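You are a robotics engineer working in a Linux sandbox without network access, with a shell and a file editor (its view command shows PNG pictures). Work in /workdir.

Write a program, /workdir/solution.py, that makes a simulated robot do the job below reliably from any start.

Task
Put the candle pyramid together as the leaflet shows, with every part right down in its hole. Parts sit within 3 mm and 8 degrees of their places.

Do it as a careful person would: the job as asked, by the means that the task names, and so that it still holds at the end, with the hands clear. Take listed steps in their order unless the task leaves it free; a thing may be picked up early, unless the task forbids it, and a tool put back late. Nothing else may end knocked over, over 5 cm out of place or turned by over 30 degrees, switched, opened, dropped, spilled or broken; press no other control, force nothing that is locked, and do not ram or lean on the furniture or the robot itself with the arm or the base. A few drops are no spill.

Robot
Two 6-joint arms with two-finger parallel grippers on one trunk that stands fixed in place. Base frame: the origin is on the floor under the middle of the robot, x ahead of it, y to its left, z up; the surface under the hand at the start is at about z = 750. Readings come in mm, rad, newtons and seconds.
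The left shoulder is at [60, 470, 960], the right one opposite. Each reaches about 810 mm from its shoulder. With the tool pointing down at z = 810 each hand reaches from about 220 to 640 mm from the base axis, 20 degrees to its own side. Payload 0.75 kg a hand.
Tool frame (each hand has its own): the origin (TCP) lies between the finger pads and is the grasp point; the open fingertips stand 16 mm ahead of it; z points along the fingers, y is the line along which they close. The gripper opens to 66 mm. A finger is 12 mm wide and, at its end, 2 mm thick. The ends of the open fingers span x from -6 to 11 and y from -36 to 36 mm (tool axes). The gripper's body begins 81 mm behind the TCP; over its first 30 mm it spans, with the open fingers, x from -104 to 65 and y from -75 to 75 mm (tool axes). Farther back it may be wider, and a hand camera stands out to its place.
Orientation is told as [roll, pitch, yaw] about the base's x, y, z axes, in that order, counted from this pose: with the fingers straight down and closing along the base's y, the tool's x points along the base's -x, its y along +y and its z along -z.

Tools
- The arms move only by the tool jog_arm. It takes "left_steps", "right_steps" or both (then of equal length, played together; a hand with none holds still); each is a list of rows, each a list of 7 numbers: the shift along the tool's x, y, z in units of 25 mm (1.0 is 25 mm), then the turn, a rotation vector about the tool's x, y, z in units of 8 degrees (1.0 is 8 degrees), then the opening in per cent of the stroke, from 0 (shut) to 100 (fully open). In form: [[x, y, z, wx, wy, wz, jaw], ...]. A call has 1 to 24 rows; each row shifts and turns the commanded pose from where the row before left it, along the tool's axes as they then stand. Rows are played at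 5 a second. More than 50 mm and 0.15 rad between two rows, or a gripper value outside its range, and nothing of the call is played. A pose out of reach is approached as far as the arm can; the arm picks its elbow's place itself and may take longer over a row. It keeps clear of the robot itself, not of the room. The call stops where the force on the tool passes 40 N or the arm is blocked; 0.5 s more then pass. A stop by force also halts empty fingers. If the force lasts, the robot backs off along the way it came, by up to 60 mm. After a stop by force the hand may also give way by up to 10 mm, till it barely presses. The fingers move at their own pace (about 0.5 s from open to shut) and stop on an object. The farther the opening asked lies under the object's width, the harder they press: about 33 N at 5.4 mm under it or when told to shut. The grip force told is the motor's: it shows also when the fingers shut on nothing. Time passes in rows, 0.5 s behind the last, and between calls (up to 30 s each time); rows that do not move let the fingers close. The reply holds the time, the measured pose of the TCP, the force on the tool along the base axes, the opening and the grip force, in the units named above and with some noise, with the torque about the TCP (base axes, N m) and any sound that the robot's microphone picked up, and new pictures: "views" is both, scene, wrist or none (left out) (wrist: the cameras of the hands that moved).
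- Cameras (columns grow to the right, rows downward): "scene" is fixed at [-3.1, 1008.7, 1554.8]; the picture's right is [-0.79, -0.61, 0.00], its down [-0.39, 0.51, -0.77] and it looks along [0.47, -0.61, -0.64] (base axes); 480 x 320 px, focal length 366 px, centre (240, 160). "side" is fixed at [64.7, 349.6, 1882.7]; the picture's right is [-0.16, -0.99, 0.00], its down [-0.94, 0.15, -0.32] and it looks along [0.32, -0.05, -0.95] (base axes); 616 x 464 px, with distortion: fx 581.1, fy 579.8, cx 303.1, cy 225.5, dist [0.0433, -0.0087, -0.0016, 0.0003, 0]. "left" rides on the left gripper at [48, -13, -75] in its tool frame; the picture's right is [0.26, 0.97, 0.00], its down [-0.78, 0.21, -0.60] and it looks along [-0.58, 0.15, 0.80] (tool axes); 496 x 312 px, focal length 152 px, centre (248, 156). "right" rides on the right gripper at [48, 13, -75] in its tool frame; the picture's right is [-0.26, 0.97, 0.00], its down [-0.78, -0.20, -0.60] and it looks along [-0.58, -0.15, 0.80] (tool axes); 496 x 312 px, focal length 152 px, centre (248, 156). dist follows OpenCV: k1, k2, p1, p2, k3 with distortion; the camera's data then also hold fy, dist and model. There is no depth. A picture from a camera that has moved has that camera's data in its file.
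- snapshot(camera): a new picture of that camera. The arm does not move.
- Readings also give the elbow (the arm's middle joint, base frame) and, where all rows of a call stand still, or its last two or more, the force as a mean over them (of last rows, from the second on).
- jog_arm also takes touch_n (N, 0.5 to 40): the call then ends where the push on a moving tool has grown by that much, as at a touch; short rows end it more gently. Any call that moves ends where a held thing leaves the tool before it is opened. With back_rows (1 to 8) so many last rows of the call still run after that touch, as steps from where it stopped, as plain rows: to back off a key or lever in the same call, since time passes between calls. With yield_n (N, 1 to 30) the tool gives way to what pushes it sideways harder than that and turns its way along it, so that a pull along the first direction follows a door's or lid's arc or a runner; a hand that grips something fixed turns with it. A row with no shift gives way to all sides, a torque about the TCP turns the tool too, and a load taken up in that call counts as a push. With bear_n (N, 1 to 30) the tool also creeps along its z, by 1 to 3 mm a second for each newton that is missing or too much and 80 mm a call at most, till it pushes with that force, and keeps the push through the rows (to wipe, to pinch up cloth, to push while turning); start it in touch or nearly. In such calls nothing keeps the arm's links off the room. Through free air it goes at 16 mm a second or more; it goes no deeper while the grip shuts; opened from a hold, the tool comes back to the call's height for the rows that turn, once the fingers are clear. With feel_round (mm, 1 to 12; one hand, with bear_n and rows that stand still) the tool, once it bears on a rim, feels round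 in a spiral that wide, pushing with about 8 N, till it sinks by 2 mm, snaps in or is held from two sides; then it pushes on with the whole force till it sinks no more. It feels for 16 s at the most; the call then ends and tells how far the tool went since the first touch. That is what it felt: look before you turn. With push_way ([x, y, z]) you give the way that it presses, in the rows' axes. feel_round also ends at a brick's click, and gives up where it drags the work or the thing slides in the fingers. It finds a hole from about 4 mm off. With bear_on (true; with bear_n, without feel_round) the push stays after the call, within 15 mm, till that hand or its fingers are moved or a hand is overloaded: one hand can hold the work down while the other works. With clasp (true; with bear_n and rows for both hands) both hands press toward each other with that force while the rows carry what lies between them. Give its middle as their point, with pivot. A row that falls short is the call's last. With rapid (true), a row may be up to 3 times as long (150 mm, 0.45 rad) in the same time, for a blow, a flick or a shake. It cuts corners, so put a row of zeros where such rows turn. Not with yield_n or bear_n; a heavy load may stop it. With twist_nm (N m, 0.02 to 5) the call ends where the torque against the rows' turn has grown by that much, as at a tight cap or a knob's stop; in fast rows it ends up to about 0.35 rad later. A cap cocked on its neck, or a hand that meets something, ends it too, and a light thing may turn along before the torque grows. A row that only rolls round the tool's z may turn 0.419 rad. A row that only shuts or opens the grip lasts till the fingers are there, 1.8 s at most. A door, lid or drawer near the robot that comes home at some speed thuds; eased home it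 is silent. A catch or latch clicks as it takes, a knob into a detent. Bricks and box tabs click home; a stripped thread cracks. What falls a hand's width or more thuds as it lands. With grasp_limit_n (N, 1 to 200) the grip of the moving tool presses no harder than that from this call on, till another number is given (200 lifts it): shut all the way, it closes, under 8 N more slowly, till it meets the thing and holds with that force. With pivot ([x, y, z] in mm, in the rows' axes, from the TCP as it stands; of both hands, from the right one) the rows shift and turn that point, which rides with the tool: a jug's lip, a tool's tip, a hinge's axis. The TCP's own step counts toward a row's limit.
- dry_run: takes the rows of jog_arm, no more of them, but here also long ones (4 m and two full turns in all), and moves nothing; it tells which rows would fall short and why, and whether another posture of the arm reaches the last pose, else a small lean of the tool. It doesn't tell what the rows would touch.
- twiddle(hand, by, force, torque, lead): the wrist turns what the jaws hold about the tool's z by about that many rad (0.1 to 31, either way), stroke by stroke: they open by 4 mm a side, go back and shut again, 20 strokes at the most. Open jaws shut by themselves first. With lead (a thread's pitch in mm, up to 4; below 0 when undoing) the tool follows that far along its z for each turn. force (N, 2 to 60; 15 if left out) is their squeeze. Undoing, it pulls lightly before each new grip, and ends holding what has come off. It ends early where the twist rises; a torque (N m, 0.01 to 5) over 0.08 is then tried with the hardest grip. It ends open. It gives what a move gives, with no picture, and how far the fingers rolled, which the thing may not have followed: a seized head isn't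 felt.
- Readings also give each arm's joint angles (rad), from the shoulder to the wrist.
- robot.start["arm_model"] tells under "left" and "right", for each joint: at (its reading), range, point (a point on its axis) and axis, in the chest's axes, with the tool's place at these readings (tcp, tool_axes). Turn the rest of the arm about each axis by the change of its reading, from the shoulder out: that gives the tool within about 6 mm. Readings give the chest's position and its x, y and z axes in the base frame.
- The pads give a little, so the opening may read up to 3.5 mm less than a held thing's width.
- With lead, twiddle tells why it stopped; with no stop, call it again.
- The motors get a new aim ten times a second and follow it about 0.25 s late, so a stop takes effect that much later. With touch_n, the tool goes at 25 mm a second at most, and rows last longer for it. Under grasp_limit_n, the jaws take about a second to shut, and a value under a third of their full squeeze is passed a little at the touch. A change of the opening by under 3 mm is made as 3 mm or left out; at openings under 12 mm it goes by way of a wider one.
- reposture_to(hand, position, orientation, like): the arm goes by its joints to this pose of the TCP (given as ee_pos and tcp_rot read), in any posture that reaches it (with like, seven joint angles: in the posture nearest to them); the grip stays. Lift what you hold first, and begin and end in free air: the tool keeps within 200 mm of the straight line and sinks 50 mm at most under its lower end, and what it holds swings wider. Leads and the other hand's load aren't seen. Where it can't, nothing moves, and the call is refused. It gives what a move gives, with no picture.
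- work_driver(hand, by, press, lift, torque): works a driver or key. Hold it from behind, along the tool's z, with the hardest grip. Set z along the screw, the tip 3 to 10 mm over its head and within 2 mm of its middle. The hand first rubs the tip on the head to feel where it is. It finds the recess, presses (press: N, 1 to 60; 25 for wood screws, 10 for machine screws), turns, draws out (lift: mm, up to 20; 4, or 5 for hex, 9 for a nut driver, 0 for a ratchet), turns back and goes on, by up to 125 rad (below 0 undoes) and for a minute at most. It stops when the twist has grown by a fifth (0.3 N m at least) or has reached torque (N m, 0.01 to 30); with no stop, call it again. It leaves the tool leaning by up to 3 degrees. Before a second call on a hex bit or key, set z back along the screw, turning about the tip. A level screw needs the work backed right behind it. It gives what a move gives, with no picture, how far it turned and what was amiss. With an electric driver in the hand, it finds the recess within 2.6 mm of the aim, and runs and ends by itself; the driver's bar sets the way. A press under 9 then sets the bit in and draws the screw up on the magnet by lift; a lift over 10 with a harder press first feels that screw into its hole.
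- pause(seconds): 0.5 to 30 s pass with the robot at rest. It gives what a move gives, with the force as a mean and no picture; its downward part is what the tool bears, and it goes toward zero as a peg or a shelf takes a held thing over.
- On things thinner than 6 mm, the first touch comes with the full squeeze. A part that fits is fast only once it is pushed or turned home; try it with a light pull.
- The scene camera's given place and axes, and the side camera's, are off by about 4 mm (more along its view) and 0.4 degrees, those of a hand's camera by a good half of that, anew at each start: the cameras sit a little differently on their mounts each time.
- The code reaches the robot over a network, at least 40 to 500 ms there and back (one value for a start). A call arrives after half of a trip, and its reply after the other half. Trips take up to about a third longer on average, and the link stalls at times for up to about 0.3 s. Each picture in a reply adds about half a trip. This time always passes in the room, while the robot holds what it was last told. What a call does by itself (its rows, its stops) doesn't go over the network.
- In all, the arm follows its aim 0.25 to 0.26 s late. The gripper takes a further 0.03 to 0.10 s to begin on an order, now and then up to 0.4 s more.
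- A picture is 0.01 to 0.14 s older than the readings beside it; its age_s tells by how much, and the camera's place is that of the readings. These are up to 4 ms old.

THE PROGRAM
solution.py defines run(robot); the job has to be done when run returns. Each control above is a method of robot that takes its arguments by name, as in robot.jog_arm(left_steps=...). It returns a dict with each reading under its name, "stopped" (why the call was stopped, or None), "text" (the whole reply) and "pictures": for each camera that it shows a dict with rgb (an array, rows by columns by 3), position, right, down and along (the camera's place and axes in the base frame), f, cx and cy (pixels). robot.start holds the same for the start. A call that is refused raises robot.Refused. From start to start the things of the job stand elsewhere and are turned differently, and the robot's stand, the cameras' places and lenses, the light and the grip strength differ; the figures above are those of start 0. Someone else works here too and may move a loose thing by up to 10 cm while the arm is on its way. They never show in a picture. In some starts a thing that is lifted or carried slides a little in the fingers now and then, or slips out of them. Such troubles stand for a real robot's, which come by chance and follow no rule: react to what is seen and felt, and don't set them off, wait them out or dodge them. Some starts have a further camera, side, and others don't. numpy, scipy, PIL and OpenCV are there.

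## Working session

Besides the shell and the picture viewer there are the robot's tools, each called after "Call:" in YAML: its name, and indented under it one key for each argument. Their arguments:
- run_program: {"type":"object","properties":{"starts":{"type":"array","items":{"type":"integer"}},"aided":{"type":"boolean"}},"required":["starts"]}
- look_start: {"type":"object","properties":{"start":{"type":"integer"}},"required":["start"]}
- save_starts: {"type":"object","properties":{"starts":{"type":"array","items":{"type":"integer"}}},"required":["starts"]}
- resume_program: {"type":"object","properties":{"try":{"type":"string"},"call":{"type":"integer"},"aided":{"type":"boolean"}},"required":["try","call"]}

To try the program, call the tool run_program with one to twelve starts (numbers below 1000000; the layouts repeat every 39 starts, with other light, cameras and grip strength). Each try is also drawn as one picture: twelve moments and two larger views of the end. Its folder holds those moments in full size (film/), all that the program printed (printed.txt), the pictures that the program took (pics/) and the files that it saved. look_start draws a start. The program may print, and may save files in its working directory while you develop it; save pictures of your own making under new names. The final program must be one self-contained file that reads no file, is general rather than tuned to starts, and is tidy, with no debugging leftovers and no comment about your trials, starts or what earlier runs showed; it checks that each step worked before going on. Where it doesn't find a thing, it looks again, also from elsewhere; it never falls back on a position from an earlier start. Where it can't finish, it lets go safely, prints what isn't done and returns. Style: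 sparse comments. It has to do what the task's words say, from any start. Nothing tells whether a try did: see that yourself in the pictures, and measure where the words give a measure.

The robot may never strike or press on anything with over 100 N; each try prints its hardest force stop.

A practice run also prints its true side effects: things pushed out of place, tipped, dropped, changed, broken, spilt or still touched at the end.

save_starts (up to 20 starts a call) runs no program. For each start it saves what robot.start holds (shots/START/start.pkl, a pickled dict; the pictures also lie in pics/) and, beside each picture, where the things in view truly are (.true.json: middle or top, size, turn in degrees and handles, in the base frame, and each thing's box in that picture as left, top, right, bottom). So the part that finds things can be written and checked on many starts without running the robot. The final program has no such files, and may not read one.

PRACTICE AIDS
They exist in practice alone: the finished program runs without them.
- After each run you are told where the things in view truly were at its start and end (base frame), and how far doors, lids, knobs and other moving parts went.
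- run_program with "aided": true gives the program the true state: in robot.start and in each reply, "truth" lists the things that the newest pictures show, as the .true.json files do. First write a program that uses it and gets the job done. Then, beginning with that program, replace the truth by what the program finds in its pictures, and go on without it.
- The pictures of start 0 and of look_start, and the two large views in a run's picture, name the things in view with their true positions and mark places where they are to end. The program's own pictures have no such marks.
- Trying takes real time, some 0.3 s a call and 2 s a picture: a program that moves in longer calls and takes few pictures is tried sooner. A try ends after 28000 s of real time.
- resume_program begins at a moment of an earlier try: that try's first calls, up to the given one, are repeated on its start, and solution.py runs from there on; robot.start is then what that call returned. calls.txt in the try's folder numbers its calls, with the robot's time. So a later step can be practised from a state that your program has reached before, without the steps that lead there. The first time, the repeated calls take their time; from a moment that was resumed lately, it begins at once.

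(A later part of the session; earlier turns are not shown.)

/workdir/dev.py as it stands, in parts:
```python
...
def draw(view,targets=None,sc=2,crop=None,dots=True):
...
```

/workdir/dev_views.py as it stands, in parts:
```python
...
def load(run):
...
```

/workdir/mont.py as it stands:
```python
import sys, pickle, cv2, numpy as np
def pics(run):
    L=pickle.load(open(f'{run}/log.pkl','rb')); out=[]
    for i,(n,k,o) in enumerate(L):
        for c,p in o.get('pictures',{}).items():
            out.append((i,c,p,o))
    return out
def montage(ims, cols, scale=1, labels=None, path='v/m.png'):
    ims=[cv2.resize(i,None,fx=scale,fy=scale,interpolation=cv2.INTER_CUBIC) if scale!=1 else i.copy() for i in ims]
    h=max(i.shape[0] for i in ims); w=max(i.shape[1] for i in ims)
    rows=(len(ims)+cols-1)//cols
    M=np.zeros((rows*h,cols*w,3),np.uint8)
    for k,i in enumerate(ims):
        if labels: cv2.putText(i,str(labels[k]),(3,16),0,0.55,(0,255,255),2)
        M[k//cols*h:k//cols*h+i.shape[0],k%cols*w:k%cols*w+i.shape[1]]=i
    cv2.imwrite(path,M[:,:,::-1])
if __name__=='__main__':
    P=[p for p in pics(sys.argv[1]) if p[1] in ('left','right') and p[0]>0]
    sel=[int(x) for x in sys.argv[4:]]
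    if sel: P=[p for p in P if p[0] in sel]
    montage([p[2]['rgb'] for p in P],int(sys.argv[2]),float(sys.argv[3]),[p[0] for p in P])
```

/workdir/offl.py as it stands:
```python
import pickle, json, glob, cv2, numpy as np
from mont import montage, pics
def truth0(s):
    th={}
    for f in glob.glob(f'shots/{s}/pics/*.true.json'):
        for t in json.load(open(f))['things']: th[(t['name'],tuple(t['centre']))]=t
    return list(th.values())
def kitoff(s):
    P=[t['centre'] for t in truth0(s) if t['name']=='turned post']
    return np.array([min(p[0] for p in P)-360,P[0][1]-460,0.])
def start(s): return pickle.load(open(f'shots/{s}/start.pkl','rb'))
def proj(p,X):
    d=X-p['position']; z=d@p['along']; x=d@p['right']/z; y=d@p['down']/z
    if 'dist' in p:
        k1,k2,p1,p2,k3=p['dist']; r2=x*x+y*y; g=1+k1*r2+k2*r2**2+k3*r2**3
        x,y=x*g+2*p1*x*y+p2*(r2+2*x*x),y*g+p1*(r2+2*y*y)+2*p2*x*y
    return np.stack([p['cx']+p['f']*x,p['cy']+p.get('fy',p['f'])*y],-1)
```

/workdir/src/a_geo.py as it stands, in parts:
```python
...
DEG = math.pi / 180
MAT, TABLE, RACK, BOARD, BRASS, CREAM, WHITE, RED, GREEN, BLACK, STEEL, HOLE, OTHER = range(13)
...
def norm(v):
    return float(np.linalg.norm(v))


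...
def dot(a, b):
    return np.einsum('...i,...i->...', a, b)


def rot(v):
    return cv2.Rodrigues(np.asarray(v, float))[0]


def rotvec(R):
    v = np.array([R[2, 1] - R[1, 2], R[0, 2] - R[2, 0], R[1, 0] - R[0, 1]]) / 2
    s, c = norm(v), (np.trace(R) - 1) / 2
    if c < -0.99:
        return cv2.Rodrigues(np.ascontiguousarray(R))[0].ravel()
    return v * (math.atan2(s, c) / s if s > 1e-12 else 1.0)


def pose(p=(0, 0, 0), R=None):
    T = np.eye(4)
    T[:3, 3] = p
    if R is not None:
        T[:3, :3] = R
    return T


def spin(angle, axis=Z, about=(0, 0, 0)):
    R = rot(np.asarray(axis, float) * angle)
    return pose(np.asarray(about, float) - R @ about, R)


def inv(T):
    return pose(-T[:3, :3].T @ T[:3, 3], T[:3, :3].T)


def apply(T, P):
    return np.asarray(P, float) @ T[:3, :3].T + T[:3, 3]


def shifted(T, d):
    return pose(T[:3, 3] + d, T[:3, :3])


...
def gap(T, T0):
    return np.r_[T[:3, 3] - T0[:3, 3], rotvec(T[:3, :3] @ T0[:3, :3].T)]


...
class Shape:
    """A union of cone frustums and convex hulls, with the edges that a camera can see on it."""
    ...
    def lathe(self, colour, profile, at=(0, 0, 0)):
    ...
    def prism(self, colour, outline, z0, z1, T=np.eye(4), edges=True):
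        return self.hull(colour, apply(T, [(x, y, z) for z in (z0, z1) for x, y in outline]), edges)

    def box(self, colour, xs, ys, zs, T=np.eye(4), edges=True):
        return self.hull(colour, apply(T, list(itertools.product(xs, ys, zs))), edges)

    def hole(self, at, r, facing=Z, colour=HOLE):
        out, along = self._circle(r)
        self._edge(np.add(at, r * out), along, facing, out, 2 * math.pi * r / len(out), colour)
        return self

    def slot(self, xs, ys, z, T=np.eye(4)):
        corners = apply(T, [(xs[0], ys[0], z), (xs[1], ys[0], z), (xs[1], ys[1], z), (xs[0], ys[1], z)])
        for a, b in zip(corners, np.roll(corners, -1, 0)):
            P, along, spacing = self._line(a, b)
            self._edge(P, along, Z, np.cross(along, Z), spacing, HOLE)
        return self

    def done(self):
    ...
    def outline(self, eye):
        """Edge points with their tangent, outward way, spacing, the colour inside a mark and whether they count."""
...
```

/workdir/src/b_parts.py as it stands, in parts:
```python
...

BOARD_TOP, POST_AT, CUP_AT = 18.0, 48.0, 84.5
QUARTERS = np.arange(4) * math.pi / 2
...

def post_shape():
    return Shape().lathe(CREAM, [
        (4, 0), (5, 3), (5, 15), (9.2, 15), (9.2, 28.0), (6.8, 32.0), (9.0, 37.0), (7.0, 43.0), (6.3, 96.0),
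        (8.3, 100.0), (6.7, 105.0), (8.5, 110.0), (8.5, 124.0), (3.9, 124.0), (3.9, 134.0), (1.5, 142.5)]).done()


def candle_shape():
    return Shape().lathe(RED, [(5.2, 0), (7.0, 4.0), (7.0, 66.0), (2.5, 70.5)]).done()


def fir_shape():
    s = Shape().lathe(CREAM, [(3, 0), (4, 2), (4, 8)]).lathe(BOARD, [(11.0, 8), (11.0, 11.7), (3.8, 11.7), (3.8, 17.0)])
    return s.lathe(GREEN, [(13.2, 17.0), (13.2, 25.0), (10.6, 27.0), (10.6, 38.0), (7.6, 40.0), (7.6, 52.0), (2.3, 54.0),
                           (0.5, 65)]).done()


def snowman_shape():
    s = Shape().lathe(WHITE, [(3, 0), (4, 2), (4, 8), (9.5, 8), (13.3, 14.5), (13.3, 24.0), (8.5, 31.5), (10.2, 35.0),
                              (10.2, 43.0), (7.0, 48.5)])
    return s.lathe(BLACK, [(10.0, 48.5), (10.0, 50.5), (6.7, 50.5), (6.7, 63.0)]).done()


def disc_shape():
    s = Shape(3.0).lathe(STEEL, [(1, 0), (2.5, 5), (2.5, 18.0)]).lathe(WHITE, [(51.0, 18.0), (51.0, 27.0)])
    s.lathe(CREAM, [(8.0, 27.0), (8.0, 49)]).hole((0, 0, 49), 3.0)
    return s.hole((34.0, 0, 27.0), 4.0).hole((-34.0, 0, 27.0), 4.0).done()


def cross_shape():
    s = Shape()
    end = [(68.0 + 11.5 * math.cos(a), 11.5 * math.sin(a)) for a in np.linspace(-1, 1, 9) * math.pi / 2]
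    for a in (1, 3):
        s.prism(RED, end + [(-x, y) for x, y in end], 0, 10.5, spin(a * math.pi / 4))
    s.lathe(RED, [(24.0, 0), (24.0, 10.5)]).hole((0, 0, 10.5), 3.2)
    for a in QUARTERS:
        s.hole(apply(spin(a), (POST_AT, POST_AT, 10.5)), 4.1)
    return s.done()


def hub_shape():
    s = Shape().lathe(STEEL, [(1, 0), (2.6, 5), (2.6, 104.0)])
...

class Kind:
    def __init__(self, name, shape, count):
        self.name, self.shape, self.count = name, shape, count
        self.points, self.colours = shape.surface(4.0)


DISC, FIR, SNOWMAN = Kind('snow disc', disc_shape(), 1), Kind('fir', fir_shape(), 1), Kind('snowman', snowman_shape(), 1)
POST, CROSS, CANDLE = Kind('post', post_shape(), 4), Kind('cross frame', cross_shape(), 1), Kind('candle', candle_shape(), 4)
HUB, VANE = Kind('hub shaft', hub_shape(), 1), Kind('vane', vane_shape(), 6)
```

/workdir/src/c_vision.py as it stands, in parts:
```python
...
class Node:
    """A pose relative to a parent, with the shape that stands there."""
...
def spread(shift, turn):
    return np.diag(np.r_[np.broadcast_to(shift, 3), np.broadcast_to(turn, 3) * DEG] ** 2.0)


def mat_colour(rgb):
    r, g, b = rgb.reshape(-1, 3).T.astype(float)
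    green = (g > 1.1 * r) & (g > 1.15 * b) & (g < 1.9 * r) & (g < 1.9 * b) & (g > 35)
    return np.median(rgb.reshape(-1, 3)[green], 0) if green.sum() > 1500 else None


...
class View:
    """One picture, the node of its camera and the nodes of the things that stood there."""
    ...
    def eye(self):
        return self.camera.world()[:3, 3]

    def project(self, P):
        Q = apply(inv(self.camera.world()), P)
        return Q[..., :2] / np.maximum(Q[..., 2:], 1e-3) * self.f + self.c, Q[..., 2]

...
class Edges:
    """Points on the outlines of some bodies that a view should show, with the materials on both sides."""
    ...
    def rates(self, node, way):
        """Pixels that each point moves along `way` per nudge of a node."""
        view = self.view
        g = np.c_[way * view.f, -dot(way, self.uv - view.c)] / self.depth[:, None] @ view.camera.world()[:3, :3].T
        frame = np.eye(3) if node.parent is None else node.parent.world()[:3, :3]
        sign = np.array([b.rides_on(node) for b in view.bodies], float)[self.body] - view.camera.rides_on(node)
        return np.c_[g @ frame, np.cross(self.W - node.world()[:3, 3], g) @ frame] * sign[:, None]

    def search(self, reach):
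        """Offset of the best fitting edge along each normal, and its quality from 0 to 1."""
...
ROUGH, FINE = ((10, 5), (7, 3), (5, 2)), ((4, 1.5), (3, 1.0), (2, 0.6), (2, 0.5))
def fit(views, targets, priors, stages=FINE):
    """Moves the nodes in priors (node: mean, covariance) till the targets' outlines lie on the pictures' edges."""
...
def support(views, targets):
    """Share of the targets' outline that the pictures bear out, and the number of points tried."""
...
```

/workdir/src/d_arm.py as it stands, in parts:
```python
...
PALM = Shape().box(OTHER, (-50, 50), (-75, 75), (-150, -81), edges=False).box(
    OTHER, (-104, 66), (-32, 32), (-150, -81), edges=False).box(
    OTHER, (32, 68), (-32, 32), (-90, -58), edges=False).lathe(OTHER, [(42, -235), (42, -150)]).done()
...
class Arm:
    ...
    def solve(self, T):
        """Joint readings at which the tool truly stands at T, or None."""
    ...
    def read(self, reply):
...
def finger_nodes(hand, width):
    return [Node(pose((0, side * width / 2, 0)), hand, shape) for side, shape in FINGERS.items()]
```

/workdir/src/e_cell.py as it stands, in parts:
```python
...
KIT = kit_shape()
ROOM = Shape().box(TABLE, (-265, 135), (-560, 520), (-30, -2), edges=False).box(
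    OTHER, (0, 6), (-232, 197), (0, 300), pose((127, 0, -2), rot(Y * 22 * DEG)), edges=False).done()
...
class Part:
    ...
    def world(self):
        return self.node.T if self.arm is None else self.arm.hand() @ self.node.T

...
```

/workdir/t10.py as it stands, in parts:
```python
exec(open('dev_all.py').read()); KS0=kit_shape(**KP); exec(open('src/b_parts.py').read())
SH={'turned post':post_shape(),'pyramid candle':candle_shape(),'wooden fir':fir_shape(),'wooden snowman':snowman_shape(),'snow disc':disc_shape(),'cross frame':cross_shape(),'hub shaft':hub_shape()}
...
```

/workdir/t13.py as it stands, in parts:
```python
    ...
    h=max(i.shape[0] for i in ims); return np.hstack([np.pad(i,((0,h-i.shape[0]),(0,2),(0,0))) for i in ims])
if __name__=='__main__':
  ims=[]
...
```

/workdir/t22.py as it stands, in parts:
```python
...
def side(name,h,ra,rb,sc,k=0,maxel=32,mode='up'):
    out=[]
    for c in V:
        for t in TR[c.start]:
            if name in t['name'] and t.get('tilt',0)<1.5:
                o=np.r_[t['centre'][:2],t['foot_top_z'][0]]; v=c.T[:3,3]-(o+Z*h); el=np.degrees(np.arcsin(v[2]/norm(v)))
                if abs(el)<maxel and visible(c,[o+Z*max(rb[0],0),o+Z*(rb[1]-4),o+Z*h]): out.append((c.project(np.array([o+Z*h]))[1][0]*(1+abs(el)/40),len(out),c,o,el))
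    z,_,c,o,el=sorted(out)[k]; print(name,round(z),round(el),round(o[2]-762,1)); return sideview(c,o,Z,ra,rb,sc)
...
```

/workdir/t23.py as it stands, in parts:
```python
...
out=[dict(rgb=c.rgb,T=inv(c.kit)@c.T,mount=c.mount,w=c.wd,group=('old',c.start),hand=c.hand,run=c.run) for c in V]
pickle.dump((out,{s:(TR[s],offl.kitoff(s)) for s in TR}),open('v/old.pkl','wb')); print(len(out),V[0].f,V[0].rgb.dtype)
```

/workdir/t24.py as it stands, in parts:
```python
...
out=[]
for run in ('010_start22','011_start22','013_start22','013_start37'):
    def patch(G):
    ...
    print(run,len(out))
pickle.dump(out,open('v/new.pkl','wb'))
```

```bash
cd /workdir && cat > dev_shape.py <<'E'
exec(open('/workdir/dev.py').read())
import re, gc
KINDS={k.name:k for k in (DISC,FIR,SNOWMAN,POST,CROSS,CANDLE,HUB,VANE)}
def kind_of(name): return next(k for k in KINDS.values() if k.name in name)
OLD,TRU=pickle.load(open('v/old.pkl','rb')); NEW=pickle.load(open('v/new.pkl','rb'))
MATS={}
for d in OLD+NEW:
    m=mat_colour(d['rgb'])
    if m is not None: MATS.setdefault((d['run'],d['hand']),[]).append(m)
MATS={k:np.median(v,0) for k,v in MATS.items()}
KN,RN=Node(np.eye(4),None,KIT),Node(np.eye(4),None,ROOM)
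def mkview(d,bodies):
    hand=Node(d['T']@inv(d['mount'])); cam=Node(d['mount'],hand); b=[KN,RN]+finger_nodes(hand,d['w'])+bodies
    if 'other' in d: o=Node(d['other'][0]); b+=finger_nodes(o,d['other'][1])+[Node(np.eye(4),o,PALM)]
    v=View(dict(rgb=d['rgb'],f=151.5,cx=248,cy=156),cam,MATS[d['run'],d['hand']],b,hand); v.d=d; return v
def truth_pose(t,off):
    k=kind_of(t['name']); T=pose([*t['centre'][:2],t['foot_top_z'][0]],rot(Z*t['yaw']*DEG))
    if k is VANE: T=pose(t['centre'],rot(Z*t['yaw']*DEG)@rot(Y*4*DEG))@pose((-50,0,-3))
    return shifted(T,-(np.array(off)+(525,290,762)))
def tracks(kind,far=260,most=10):
    out=[]
    def pick(ds,node,others):
        m=apply(node.T,kind.shape.middle); c=[]
        for d in ds:
            Q=apply(inv(d['T']),m)
            if Q[2]>30 and abs(Q[0]/Q[2])<1.5 and -1<Q[1]/Q[2]<0.5 and norm(Q)<far: c.append((norm(Q),len(c),d))
        vs=[mkview(d,others) for _,_,d in sorted(c)[:most]]
        if len(vs)>1: out.append((node,vs,node.T.copy(),spread(1.5,1.5)))
    for s,(tr,off) in TRU.items():
        nodes=[Node(truth_pose(t,off),None,kind_of(t['name']).shape) for t in tr if t.get('tilt',0)<(5 if 'vane' in t['name'] else 1.5)]
        for n in nodes:
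            if n.shape is kind.shape: pick([d for d in OLD if d['group'][1]==s],n,nodes)
    for run in ('013_start22','013_start37'):
        ds=[d for d in NEW if d['run']==run and d['parts']]; nodes=[Node(T,None,KINDS[k].shape) for k,T,_ in ds[0]['parts']]
        for i,n in enumerate(nodes):
            if n.shape is kind.shape:
                held=[d['n'] for d in ds if d['parts'][i][2]]
                pick([d for d in ds if d['sure'] and (not held or d['n']<held[0]-2)],n,nodes)
                for d in ds:
                    if d['parts'][i][2] and d['hand']=='right' and d['sure'] and kind not in (DISC,HUB):
                        m=Node(d['parts'][i][1],None,kind.shape); out.append((m,[mkview(d,[m])],m.T.copy(),spread(2,3)))
    return out
class Param:
    def __init__(s,fn):
        src=open('src/b_parts.py').read(); a=src.index('def '+fn); s.src=src[a:src.index('\n\n\n',a)]; s.fn=fn
        s.keys=list(dict.fromkeys(re.findall(r'\d+\.\d+',s.src))); s.x=np.array([float(k) for k in s.keys]); s.x0=s.x.copy()
    def text(s,x,fmt='%r'): return re.sub(r'\d+\.\d+',lambda m:fmt%float(x[s.keys.index(m.group())]),s.src)
    def make(s,x): g=dict(globals()); exec(s.text(x),g); return g[s.fn]()
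def refine(kind,fn,rounds=5,sig=1.5,**o):
    P=Param(fn); TK=tracks(kind,**o); n=len(P.x)
    for it in range(rounds):
        sh=P.make(P.x); pert=[P.make(P.x+1e-3*e) for e in np.eye(n)]; H=np.eye(n)/sig**2; b=H@(P.x0-P.x); sup=[]
        for node,vs,T0,cov in TK:
            node.shape=sh; fit(vs,[node],{node:(T0,cov)},(ROUGH[2:]+FINE) if it==0 else FINE[2:]); sp=support(vs,[node]); sup.append(sp[0])
            if sp[0]<0.4: continue
            A=np.zeros((n+6,n+6)); c=np.zeros(n+6); A[n:,n:]=np.linalg.inv(cov); c[n:]=A[n:,n:]@gap(T0,node.T)
            for v in vs:
                e=Edges(v,[node])
                if not len(e.uv): continue
                r,q=e.search(4 if it<2 else 3); T=node.world(); eye=apply(inv(T),v.eye()); P0=sh.outline(eye)[0]; L=apply(inv(T),e.W)
                idx=np.argmin(((L[:,None]-P0[None])**2).sum(2),1); J=np.zeros((len(r),n))
                for j,s2 in enumerate(pert):
                    P1=s2.outline(eye)[0]
                    if len(P1)==len(P0):
                        d=dot(v.project(apply(T,P1[idx]))[0]-v.project(apply(T,P0[idx]))[0],e.normal)/1e-3; J[:,j]=np.where(np.abs(d)<20,d,0)
                J=np.c_[J,e.rates(node,e.normal)]; w=q/(1+(r/(1.5 if it<2 else .8))**2)**2
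                A+=J.T@(J*w[:,None]); c+=J.T@(w*r)
            S=A[:n,n:]@np.linalg.inv(A[n:,n:]); H+=A[:n,:n]-S@A[n:,:n]; b+=c[:n]-S@c[n:]
        P.x=P.x+np.linalg.solve(H,b)
        if it in (0,rounds-1): print(kind.name,len(TK),'tracks, support',np.round(np.mean(sup),2),np.round(sorted(sup)[:3],2))
    sd=np.sqrt(np.diag(np.linalg.inv(H)))
    print(' '.join('%s>%.1f%s'%(k,x,'?' if s>0.3 else '') for k,x,s in zip(P.keys,P.x,sd)))
    return P,TK
def sheet(TK,k=8,size=200):
    c=[]
    for node,vs,_,_ in TK:
        for v in vs[:2]:
            e=Edges(v,[node])
            if len(e.uv)>10: c.append((-len(e.uv),len(c),v,node,e))
    ims=[]
    for _,_,v,node,e in sorted(c)[:k]:
        lo,hi=e.uv.min(0),e.uv.max(0); m=(lo+hi)/2; r=max(hi-lo)/2+6; sc=size/(2*r); im=draw(v,[node],sc)
        im=np.pad(im,((size,size),(size,size),(0,0))); u,w=(m*sc+size//2).astype(int); ims.append(im[w:w+size,u:u+size])
    return ims
if __name__=='__main__':
    ims=[]
    for a in sys.argv[1:]:
        kind=next(k for k in KINDS.values() if k.name.startswith(a) or k.name.endswith(a)); P,TK=refine(kind,a+'_shape'); open(f'v/{a}.txt','w').write(P.text(P.x,'%.1f')); ims+=(sheet(TK,5,300)+[np.zeros((300,300,3),np.uint8)]*5)[:5]; del TK; gc.collect()
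    montage(ims,5)
E
time python3 dev_shape.py post candle fir snowman
```

```text
post 23 tracks, support 0.69 [0.13 0.51 0.63]
post 23 tracks, support 0.81 [0.13 0.43 0.64]
9.2>9.2 28.0>28.5? 6.8>6.0? 32.0>33.2? 9.0>9.3 37.0>38.0? 7.0>7.8 43.0>42.4? 6.3>7.4 96.0>96.9? 8.3>9.2 100.0>99.9 6.7>6.1 105.0>105.7? 8.5>9.1 110.0>109.9? 124.0>124.1 3.9>4.2 134.0>135.7? 1.5>1.5 142.5>141.9?
candle 11 tracks, support 0.84 [0.57 0.68 0.82]
candle 11 tracks, support 0.86 [0.58 0.77 0.8 ]
5.2>5.1? 7.0>6.9 4.0>3.9? 66.0>65.2? 2.5>2.1? 70.5>70.2?
fir 4 tracks, support 0.56 [0.3  0.35 0.79]
fir 4 tracks, support 0.58 [0.27 0.41 0.81]
11.0>11.4 11.7>11.8? 3.8>3.8? 17.0>16.3? 13.2>13.2 25.0>24.9? 10.6>10.8 27.0>27.0? 38.0>37.7? 7.6>7.7 40.0>40.1? 52.0>51.7? 2.3>2.6? 54.0>54.0? 0.5>0.5?
snowman 5 tracks, support 0.78 [0.65 0.72 0.78]
snowman 5 tracks, support 0.85 [0.72 0.82 0.9 ]
9.5>9.6 13.3>13.7 14.5>14.1? 24.0>23.7? 8.5>8.7? 31.5>32.4? 10.2>10.4 35.0>36.8? 43.0>43.3? 7.0>7.0? 48.5>48.2? 10.0>10.6 50.5>49.4? 6.7>7.2 63.0>62.3?
real	0m19.958s
user	0m18.515s
sys	0m0.587s
```

View /workdir/v/m.png

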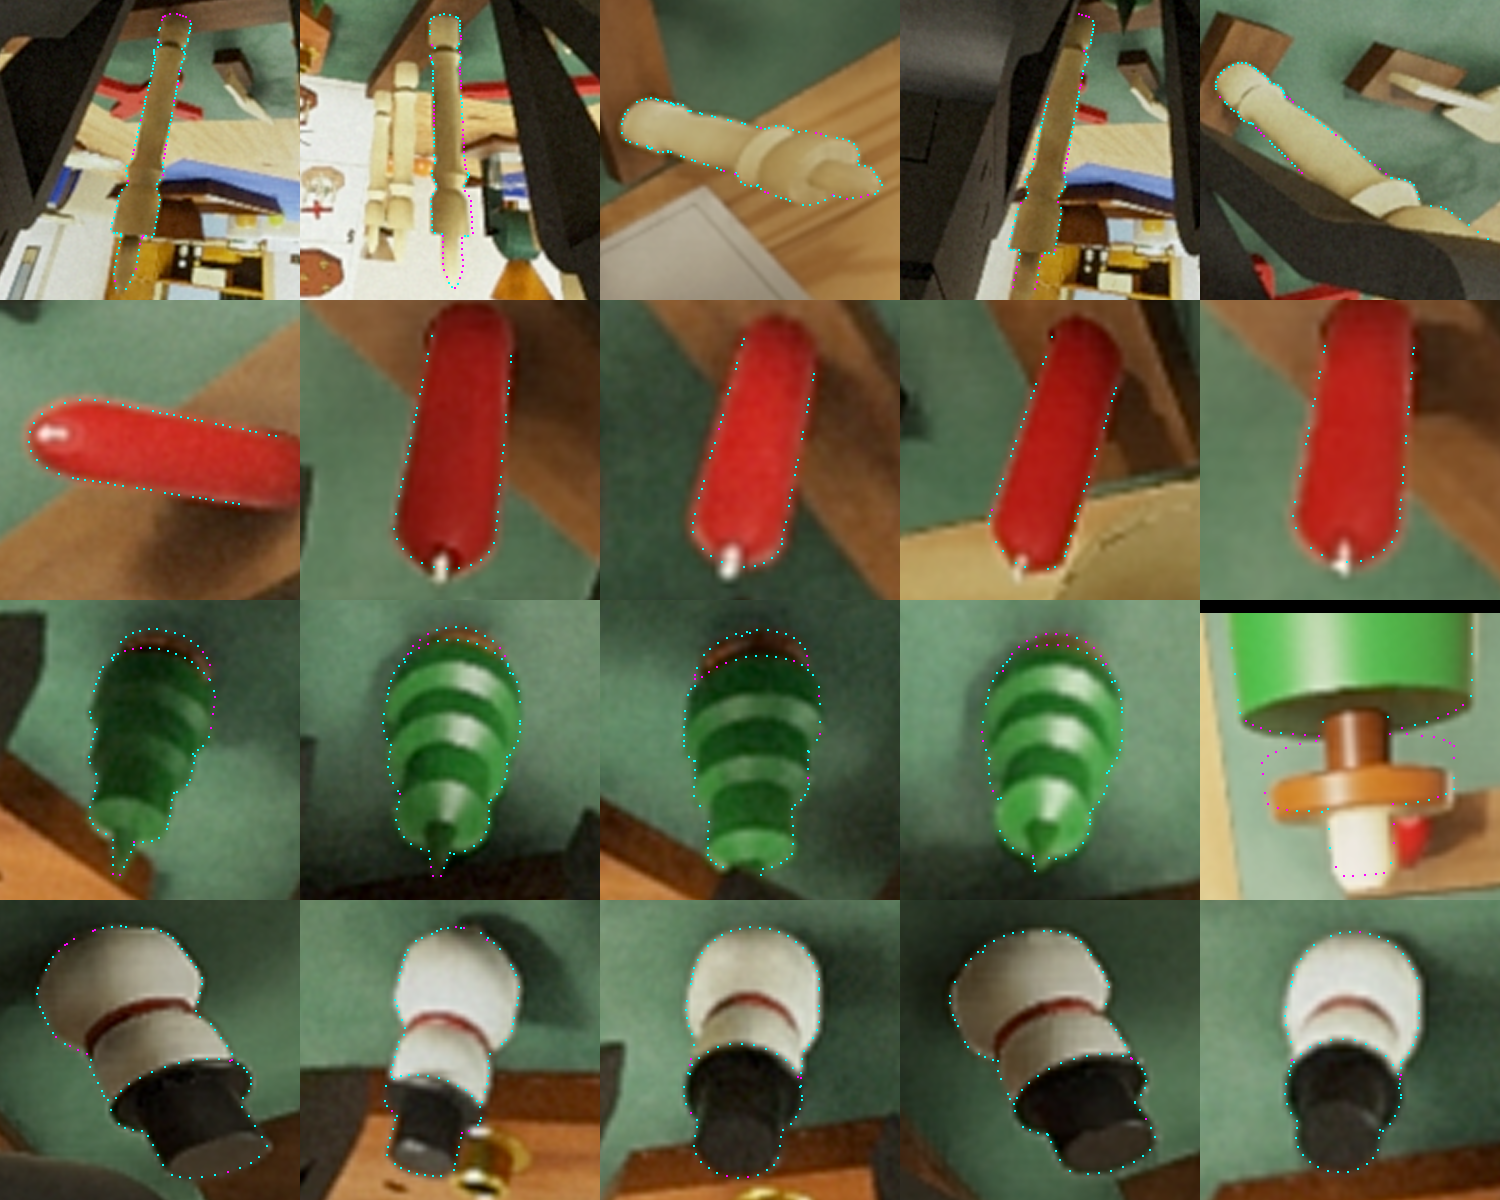

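```bash
cd /workdir && sed -i 's/sheet(TK,5,300)+\[np.zeros((300,300,3)/sheet(TK,5,260)+[np.zeros((260,260,3)/' dev_shape.py && time python3 dev_shape.py disc cross hub vane
```

```text
snow disc 3 tracks, support 0.86 [0.8  0.82 0.95]
snow disc 3 tracks, support 0.89 [0.84 0.87 0.96]
3.0>3.1 2.5>2.5? 18.0>19.2 51.0>50.8 27.0>27.4 8.0>7.8 34.0>33.6 4.0>3.7
cross frame 3 tracks, support 0.75 [0.72 0.74 0.77]
cross frame 3 tracks, support 0.77 [0.65 0.71 0.95]
68.0>67.6 11.5>12.4 10.5>10.6 24.0>24.0 3.2>3.3? 4.1>4.1
hub shaft 2 tracks, support 0.79 [0.77 0.8 ]
hub shaft 2 tracks, support 0.94 [0.93 0.94]
2.6>2.7 104.0>104.0? 9.4>9.4? 127.0>128.2? 33.5>34.1 147.0>146.1? 6.5>7.2 167.0>165.9? 2.0>2.6? 15.0>15.0 30.5>29.2 2.4>2.1
vane 8 tracks, support 0.74 [0.58 0.68 0.71]
vane 8 tracks, support 0.85 [0.64 0.74 0.82]
7.5>7.1 38.0>39.0? 2.3>2.0 12.8>12.6 36.0>35.9 11.0>11.0 86.0>87.9? 20.0>21.5? 95.0>100.5? 16.0>18.2? 106.0>103.7? 15.0>13.7? 102.0>99.1? 21.0>23.5? 38.1>36.0 11.1>11.1 1.0>1.4 8.0>6.3 30.0>28.7?
real	0m8.043s
user	0m7.640s
sys	0m0.354s
```

View /workdir/v/m.png

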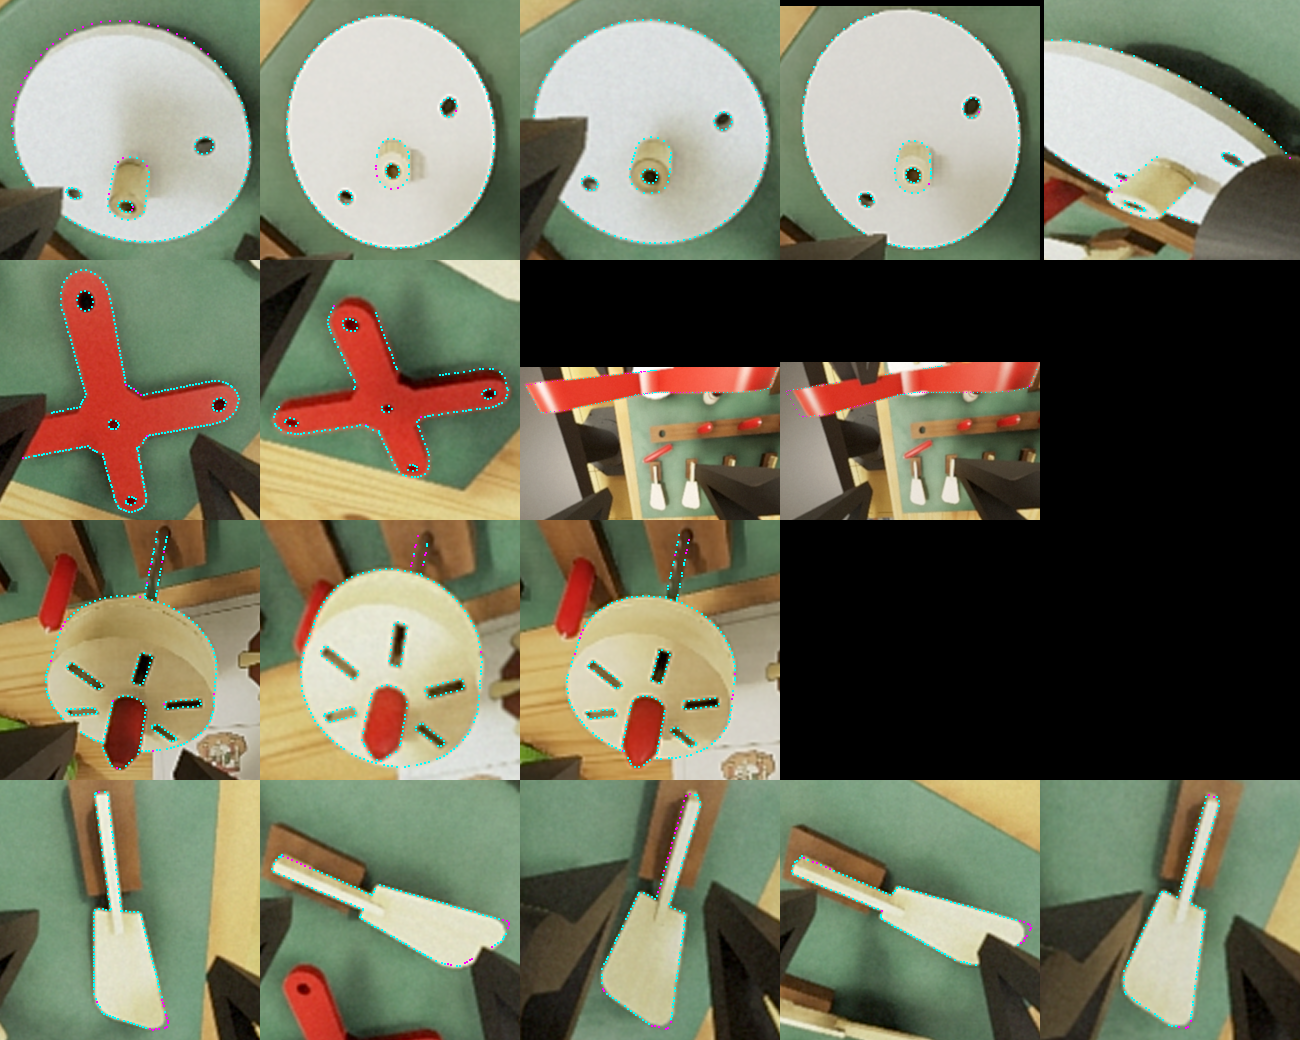

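```bash
cd /workdir && python3 - <<'E'
s=open('src/b_parts.py').read()
a=s.index('def post_shape'); b=s.index('class Kind')
new='''def post_shape():
    return Shape().lathe(CREAM, [
        (4, 0), (5, 3), (5, 15), (9.1, 15), (9.1, 28.5), (6, 33), (9.2, 38), (7.6, 42.5), (7.5, 97), (9.2, 100),
        (6, 105.5), (9.1, 110), (9.1, 124), (4.1, 124), (4.1, 135.5), (1.5, 142.5)]).done()


def candle_shape():
    return Shape().lathe(RED, [(5.1, 0), (6.9, 4), (6.9, 65.2), (2.1, 70.3)]).done()


def fir_shape():
    s = Shape().lathe(CREAM, [(3, 0), (4, 2), (4, 8)]).lathe(BOARD, [(11.2, 8), (11.2, 11.8), (3.8, 11.8), (3.8, 16.6)])
    return s.lathe(GREEN, [(13.2, 16.6), (13.2, 25), (10.8, 27), (10.8, 37.7), (7.7, 40), (7.7, 51.7), (2.6, 54),
                           (0.5, 64.5)]).done()


def snowman_shape():
    s = Shape().lathe(WHITE, [(3, 0), (4, 2), (4, 8), (9.6, 8), (13.6, 14.2), (13.6, 23.7), (8.7, 32.4), (10.4, 36.8),
                              (10.4, 43.3), (7, 48)])
    return s.lathe(BLACK, [(10.6, 48), (10.6, 49.6), (7.2, 49.6), (7.2, 62.4)]).done()


def disc_shape():
    s = Shape(3.0).lathe(STEEL, [(1, 0), (2.6, 5), (2.6, 19)]).lathe(WHITE, [(50.8, 19), (50.8, 27.3)])
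    s.lathe(CREAM, [(7.9, 27.3), (7.9, 49)]).hole((0, 0, 49), 3.1)
    return s.hole((PEG_AT, 0, 27.3), 3.8).hole((-PEG_AT, 0, 27.3), 3.8).done()


def cross_shape():
    s = Shape()
    end = [(67.8 + 12.2 * math.cos(a), 12.2 * math.sin(a)) for a in np.linspace(-1, 1, 9) * math.pi / 2]
    for a in (1, 3):
        s.prism(RED, end + [(-x, y) for x, y in end], 0, 10.5, spin(a * math.pi / 4))
    s.lathe(RED, [(24, 0), (24, 10.5)]).hole((0, 0, 10.5), 3.3)
    for a in QUARTERS:
        s.hole(apply(spin(a), (POST_AT, POST_AT, 10.5)), 4.1)
    return s.done()


def hub_shape():
    s = Shape().lathe(STEEL, [(1, 0), (2.6, 5), (2.6, 104)])
    s.lathe(CREAM, [(9.4, 104), (9.4, 128.2), (34.1, 128.2), (34.1, 146.2)])
    s.lathe(RED, [(7.1, 146.2), (7.1, 166), (2.6, 173)])
    for k in range(6):
        s.slot((SLOT_AT - 7.1, SLOT_AT + 7.1), (-2.1, 2.1), 146.2, spin(k * math.pi / 3))
    return s.done()


def vane_shape():
    s = Shape().box(CREAM, (-7.1, 39.0), (-2.1, 2.1), (0, 12.6)).box(CREAM, (-7.1, 7.1), (-2.1, 2.1), (-15, 0))
    blade = [(36.0, -11.0), (88.0, -21.5), (95.0, -21.0), (101.0, -16.5), (104.0, 0.1), (102.0, 17.0), (97.0, 22.0), (88.1, 21.6), (36.1, 11.1)]
    return s.prism(CREAM, blade, -1.4, 1.4, pose((0, 0, 6.3), rot(X * 29.0 * DEG))).done()


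'''
s=s[:a]+new+s[b:]
s=s.replace("BOARD_TOP, POST_AT, CUP_AT = 18.0, 48.0, 84.5","BOARD_TOP, POST_AT, CUP_AT, PEG_AT, SLOT_AT = 18.0, 48.0, 84.5, 33.8, 22.1")
open('src/b_parts.py','w').write(s)
E
cat > t25.py <<'E'
exec(open('dev_shape.py').read().split("if __name__")[0])
P,TK=refine(VANE,'vane_shape',rounds=8,sig=2.5)
ims=[]
for node,vs,_,_ in TK[:7]:
  print(node.T[:3,3].round(1),(rotvec(rot(-Z*math.atan2(node.T[1,0],node.T[0,0]))@node.T[:3,:3])/DEG).round(1),len(vs))
c=sorted((norm(v.eye()-apply(n.T,(80,0,0))),i,j) for i,(n,vs,_,_) in enumerate(TK) if len(vs)>1 for j,v in enumerate(vs) if len(Edges(v,[n]).uv)>60)
for d,i,j in c[:3]:
    n,v=TK[i][0],TK[i][1][j]; B=n.T@pose((0,0,6.3),rot(X*29*DEG)); us=np.arange(28,112,1/6); ws=np.arange(28,-28,-1/6)
    uv=v.project(apply(B,np.stack(np.broadcast_arrays(us[None],ws[:,None],1.4),-1)))[0].astype(np.float32); im=cv2.remap(v.rgb,uv[...,0],uv[...,1],cv2.INTER_CUBIC)
    for a in range(30,112,10):
        for b in range(-20,28,10): cv2.circle(im,((a-28)*6,(28-b)*6),1,(0,0,255),-1)
    ims.append(im)
montage(ims,3)
E
python3 t25.py
```

```text
vane 8 tracks, support 0.89 [0.78 0.8  0.87]
vane 8 tracks, support 0.89 [0.76 0.83 0.89]
7.1>7.1 39.0>39.8? 2.1>2.0 12.6>12.7 36.0>35.9? 11.0>11.1 88.0>88.5? 21.5>21.7? 95.0>95.5? 21.0>21.5? 101.0>102.6? 16.5>16.4? 104.0>104.1? 0.1>-0.1? 102.0>102.7? 17.0>16.3? 97.0>96.3? 22.0>21.9? 88.1>88.9? 21.6>21.8? 36.1>35.9 11.1>11.1 1.4>1.4 6.3>6.3 29.0>29.0?
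[-185.4  255.1   16.3] [ 1.2  3.1 -0. ] 3
[-95.7 255.2  16.3] [ 0.5  3.6 -0. ] 3
[-185.9  255.3   16.7] [ 0.7  3.6 -0. ] 2
[-173.3 -265.3  210.6] [ 0.2 83.2 -0.2] 1
[-172.  -264.9  212. ] [-84.4  -0.3  -0.2] 1
[-95.4 254.9  16. ] [ 1.1  3.2 -0. ] 8
[-96.5 253.7  14.9] [ 0.4  4.  -0. ] 4
```

View /workdir/v/m.png

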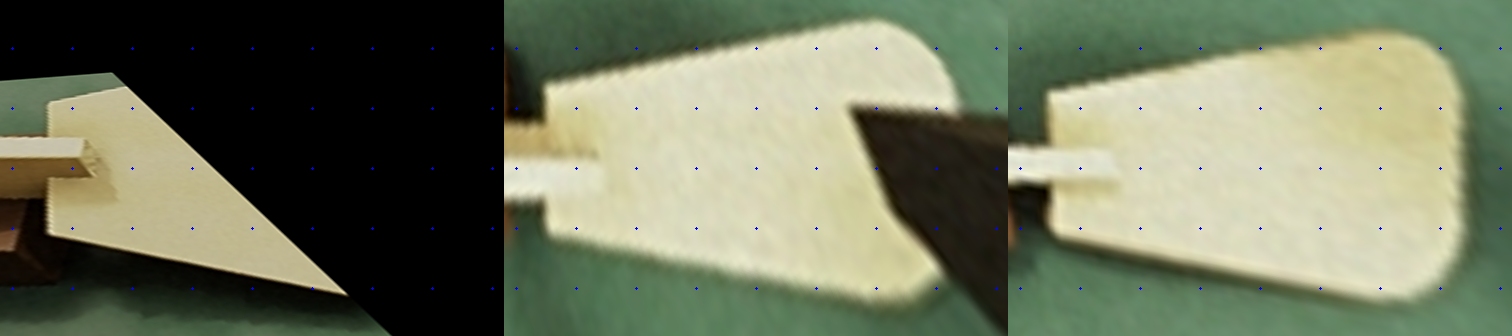

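```bash
cd /workdir && python3 - <<'E'
s=open('src/b_parts.py').read()
a=s.index('def vane_shape'); b=s.index('class Kind')
s=s[:a]+'''def vane_shape():
    s = Shape().box(CREAM, (-7.1, 44), (-2.1, 2.1), (0, 12.6)).box(CREAM, (-7.1, 7.1), (-2.1, 2.1), (-15, 0))
    edge = [(36, 11), (92, 22.3), (98, 20.8), (102.5, 16), (104, 8)]
    return s.prism(CREAM, edge + [(x, -y) for x, y in edge], -1.4, 1.4, pose((0, 0, 6.3), rot(X * 29 * DEG))).done()


'''+s[b:]
open('src/b_parts.py','w').write(s)
E
cat offl.py; python3 - <<'E'
import offl,numpy as np
for s in range(39):
    o=np.array(offl.kitoff(s))+(525,290,762); out=[]
    for t in offl.truth0(s):
        p=np.array(t['centre'])-o; n=t['name']; tl=t.get('tilt',0); k=n.split()[-1][:4] if 'hub' not in n and 'cross' not in n else n[:3]
        home={'disc':[(-170,-135)],'hub':[(64,-175)],'post':[(x,170) for x in (-165,-85,-5,75)],'cand':[(x,-245) for x in (-165,-85,-5,75)],'vane':[(-185,304),(-95,304),(-185,-365)]}.get(k,[])
        if any(np.hypot(*(p[:2]-h))<4 for h in home) and tl<6: continue
        out.append('%s%d,%d%s'%(k[0] if k not in('cand','snow') else k[:2],p[0],p[1],'/%d'%tl if tl>1 else '')+('z%d'%p[2] if k in('hub','disc','vane') else ''))
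    print(s,'%d,%d'%tuple(o[:2]),*out)
E
```

```text
import pickle, json, glob, cv2, numpy as np
from mont import montage, pics
def truth0(s):
    th={}
    for f in glob.glob(f'shots/{s}/pics/*.true.json'):
        for t in json.load(open(f))['things']: th[(t['name'],tuple(t['centre']))]=t
    return list(th.values())
def kitoff(s):
    P=[t['centre'] for t in truth0(s) if t['name']=='turned post']
    return np.array([min(p[0] for p in P)-360,P[0][1]-460,0.])
def start(s): return pickle.load(open(f'shots/{s}/start.pkl','rb'))
def proj(p,X):
    d=X-p['position']; z=d@p['along']; x=d@p['right']/z; y=d@p['down']/z
    if 'dist' in p:
        k1,k2,p1,p2,k3=p['dist']; r2=x*x+y*y; g=1+k1*r2+k2*r2**2+k3*r2**3
        x,y=x*g+2*p1*x*y+p2*(r2+2*x*x),y*g+p1*(r2+2*y*y)+2*p2*x*y
    return np.stack([p['cx']+p['f']*x,p['cy']+p.get('fy',p['f'])*y],-1)
0 525,340 d-239,-139/43z19 f-132,129 sn-218,96 c107,363 h-27,-288/139z67 v-211,243/2z7
1 525,240 f-46,328 sn-205,67 c68,348 h7,-151/90z33
2 525,340 d-220,-156/34z21 f-204,193 sn-147,90 c18,360 v-197,-365/4z6
3 525,240 d-190,-92/21z23 f-40,213 sn-73,132 ca-89,-247/10 ca-2,-248/10 c110,294 h-42,-351/139z67
4 525,240 f-200,110 sn-148,98 c72,350 h-73,-161/90z33
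5 525,240 d-189,-78/21z23 f-229,-244 sn-31,-165 c66,351
6 525,240 d-178,-112z25 f-100,-195 sn-223,-274 c91,285
7 525,290 d-230,-116/37z21 f-101,-177 sn-150,98 c9,347 h34,-178/90z33 v-222,152/30z2
8 525,240 d-215,-110/34z21 f-71,132 sn-141,65 c97,300 h37,-182/90z33 v-225,225/30z2
9 575,240 d-234,-134/39z20 f-211,183 sn-192,64 c96,327 h-51,-171/90z33 v-201,-382/30z2
10 525,240 f-3,226 sn-201,-49 c-2,338 h-39,-169/90z33 v-205,98/30z2
11 525,290 d-205,-92/21z23 f-21,309 sn-138,92 c102,340 h-21,-175/90z33
12 525,290 f-226,81 sn-227,-28 c50,287 h23,-171/90z33 v-241,342/44z1
13 525,240 d-208,-138/30z22 f-84,-146 sn-222,-20 c19,323 h10,-178/90z33
14 525,240 d-227,-120/35z21 f-136,2/101 sn-185,213 c83,323 h39,-161/90z33 v-211,304/30z2 v-214,-393/30z2
15 525,290 d-225,-161/35z21 f-219,-243 sn-188,-53 ca-8,-248/10 c86,286 h-7,-163/139z67 v-193,113/30z2
16 575,240 d-229,-130/36z21 f-15,208 sn-183,97/95 c69,318 h-59,-158/90z33 v-227,332/30z2
17 525,240 d-230,-113/36z21 f-217,198 sn-166,84 c46,357 h19,-183/90z33
18 525,240 f-219,-42 sn-190,110 c74,301 v-207,348/30z2 v-213,-398/30z2
19 525,240 d-220,-159/35z21 f-205,112 sn22,217 c68,329 h40,-181/90z33 v-215,296/30z2
20 525,240 d-73,-169z24 f-204,155 sn-176,-194 c55,350
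21 575,140 f-179,120 sn-38,-160 c27,357 h40,-168/90z33
22 525,290 f-145,92 sn-155,12 c28,318
23 525,240 d-221,-111/35z21 f-169,99 sn-68,-154 c107,354 v-199,-360/5z5
24 525,240 d-170,-94/21z23 f-42,270 sn-218,21 c95,362 h-29,-166/90z33 v-202,-394/30z2
25 575,140 f-143,7 sn-87,-183 c70,327 h40,-159/90z33 v-221,-332/6z5
26 525,240 d-189,-158z25 f-210,116 sn-213,-33 ca-109,-294/90 ca-3,-248/8 c16,367 h-17,-238/76z22
27 525,240 d-218,-68/35z21 f-89,-210 sn-182,115 c104,283 h39,-156/90z33 v-223,258/7z5
28 525,290 d-230,-139/37z21 f-138,25 sn-215,210 c88,310
29 525,240 d-229,-139/36z21 f-138,10/101 sn-225,-250 c49,292 h-41,-176/82z27
30 525,240 d-212,-26z24 f-210,101 sn-126,-216 c24,308 h13,-163/90z33
31 525,240 d-210,-111/32z22 f-135,19/101 sn-48,-137 ca-3,-248/9 c62,365 h-39,-280/138z66
32 525,340 f-133,37 sn-204,97 c35,297 h-48,-163/76z22
33 525,340 f-177,62 sn-168,-26 c11,278 h28,-176/90z33
34 575,140 d-213,-143/34z21 f-221,195 sn-61,-177 c11,288 h-174,-6/90z33 v-225,302/4z6
35 525,240 f-192,90 sn-21,-183 c86,275
36 525,240 d-179,-173/21z23 f-11,-140 sn-173,-45 c104,298
37 525,240 f-147,14 sn-69,-189 c31,296
38 525,240 f-220,180 sn-83,-146 c65,298 v-224,-326/6z5
```

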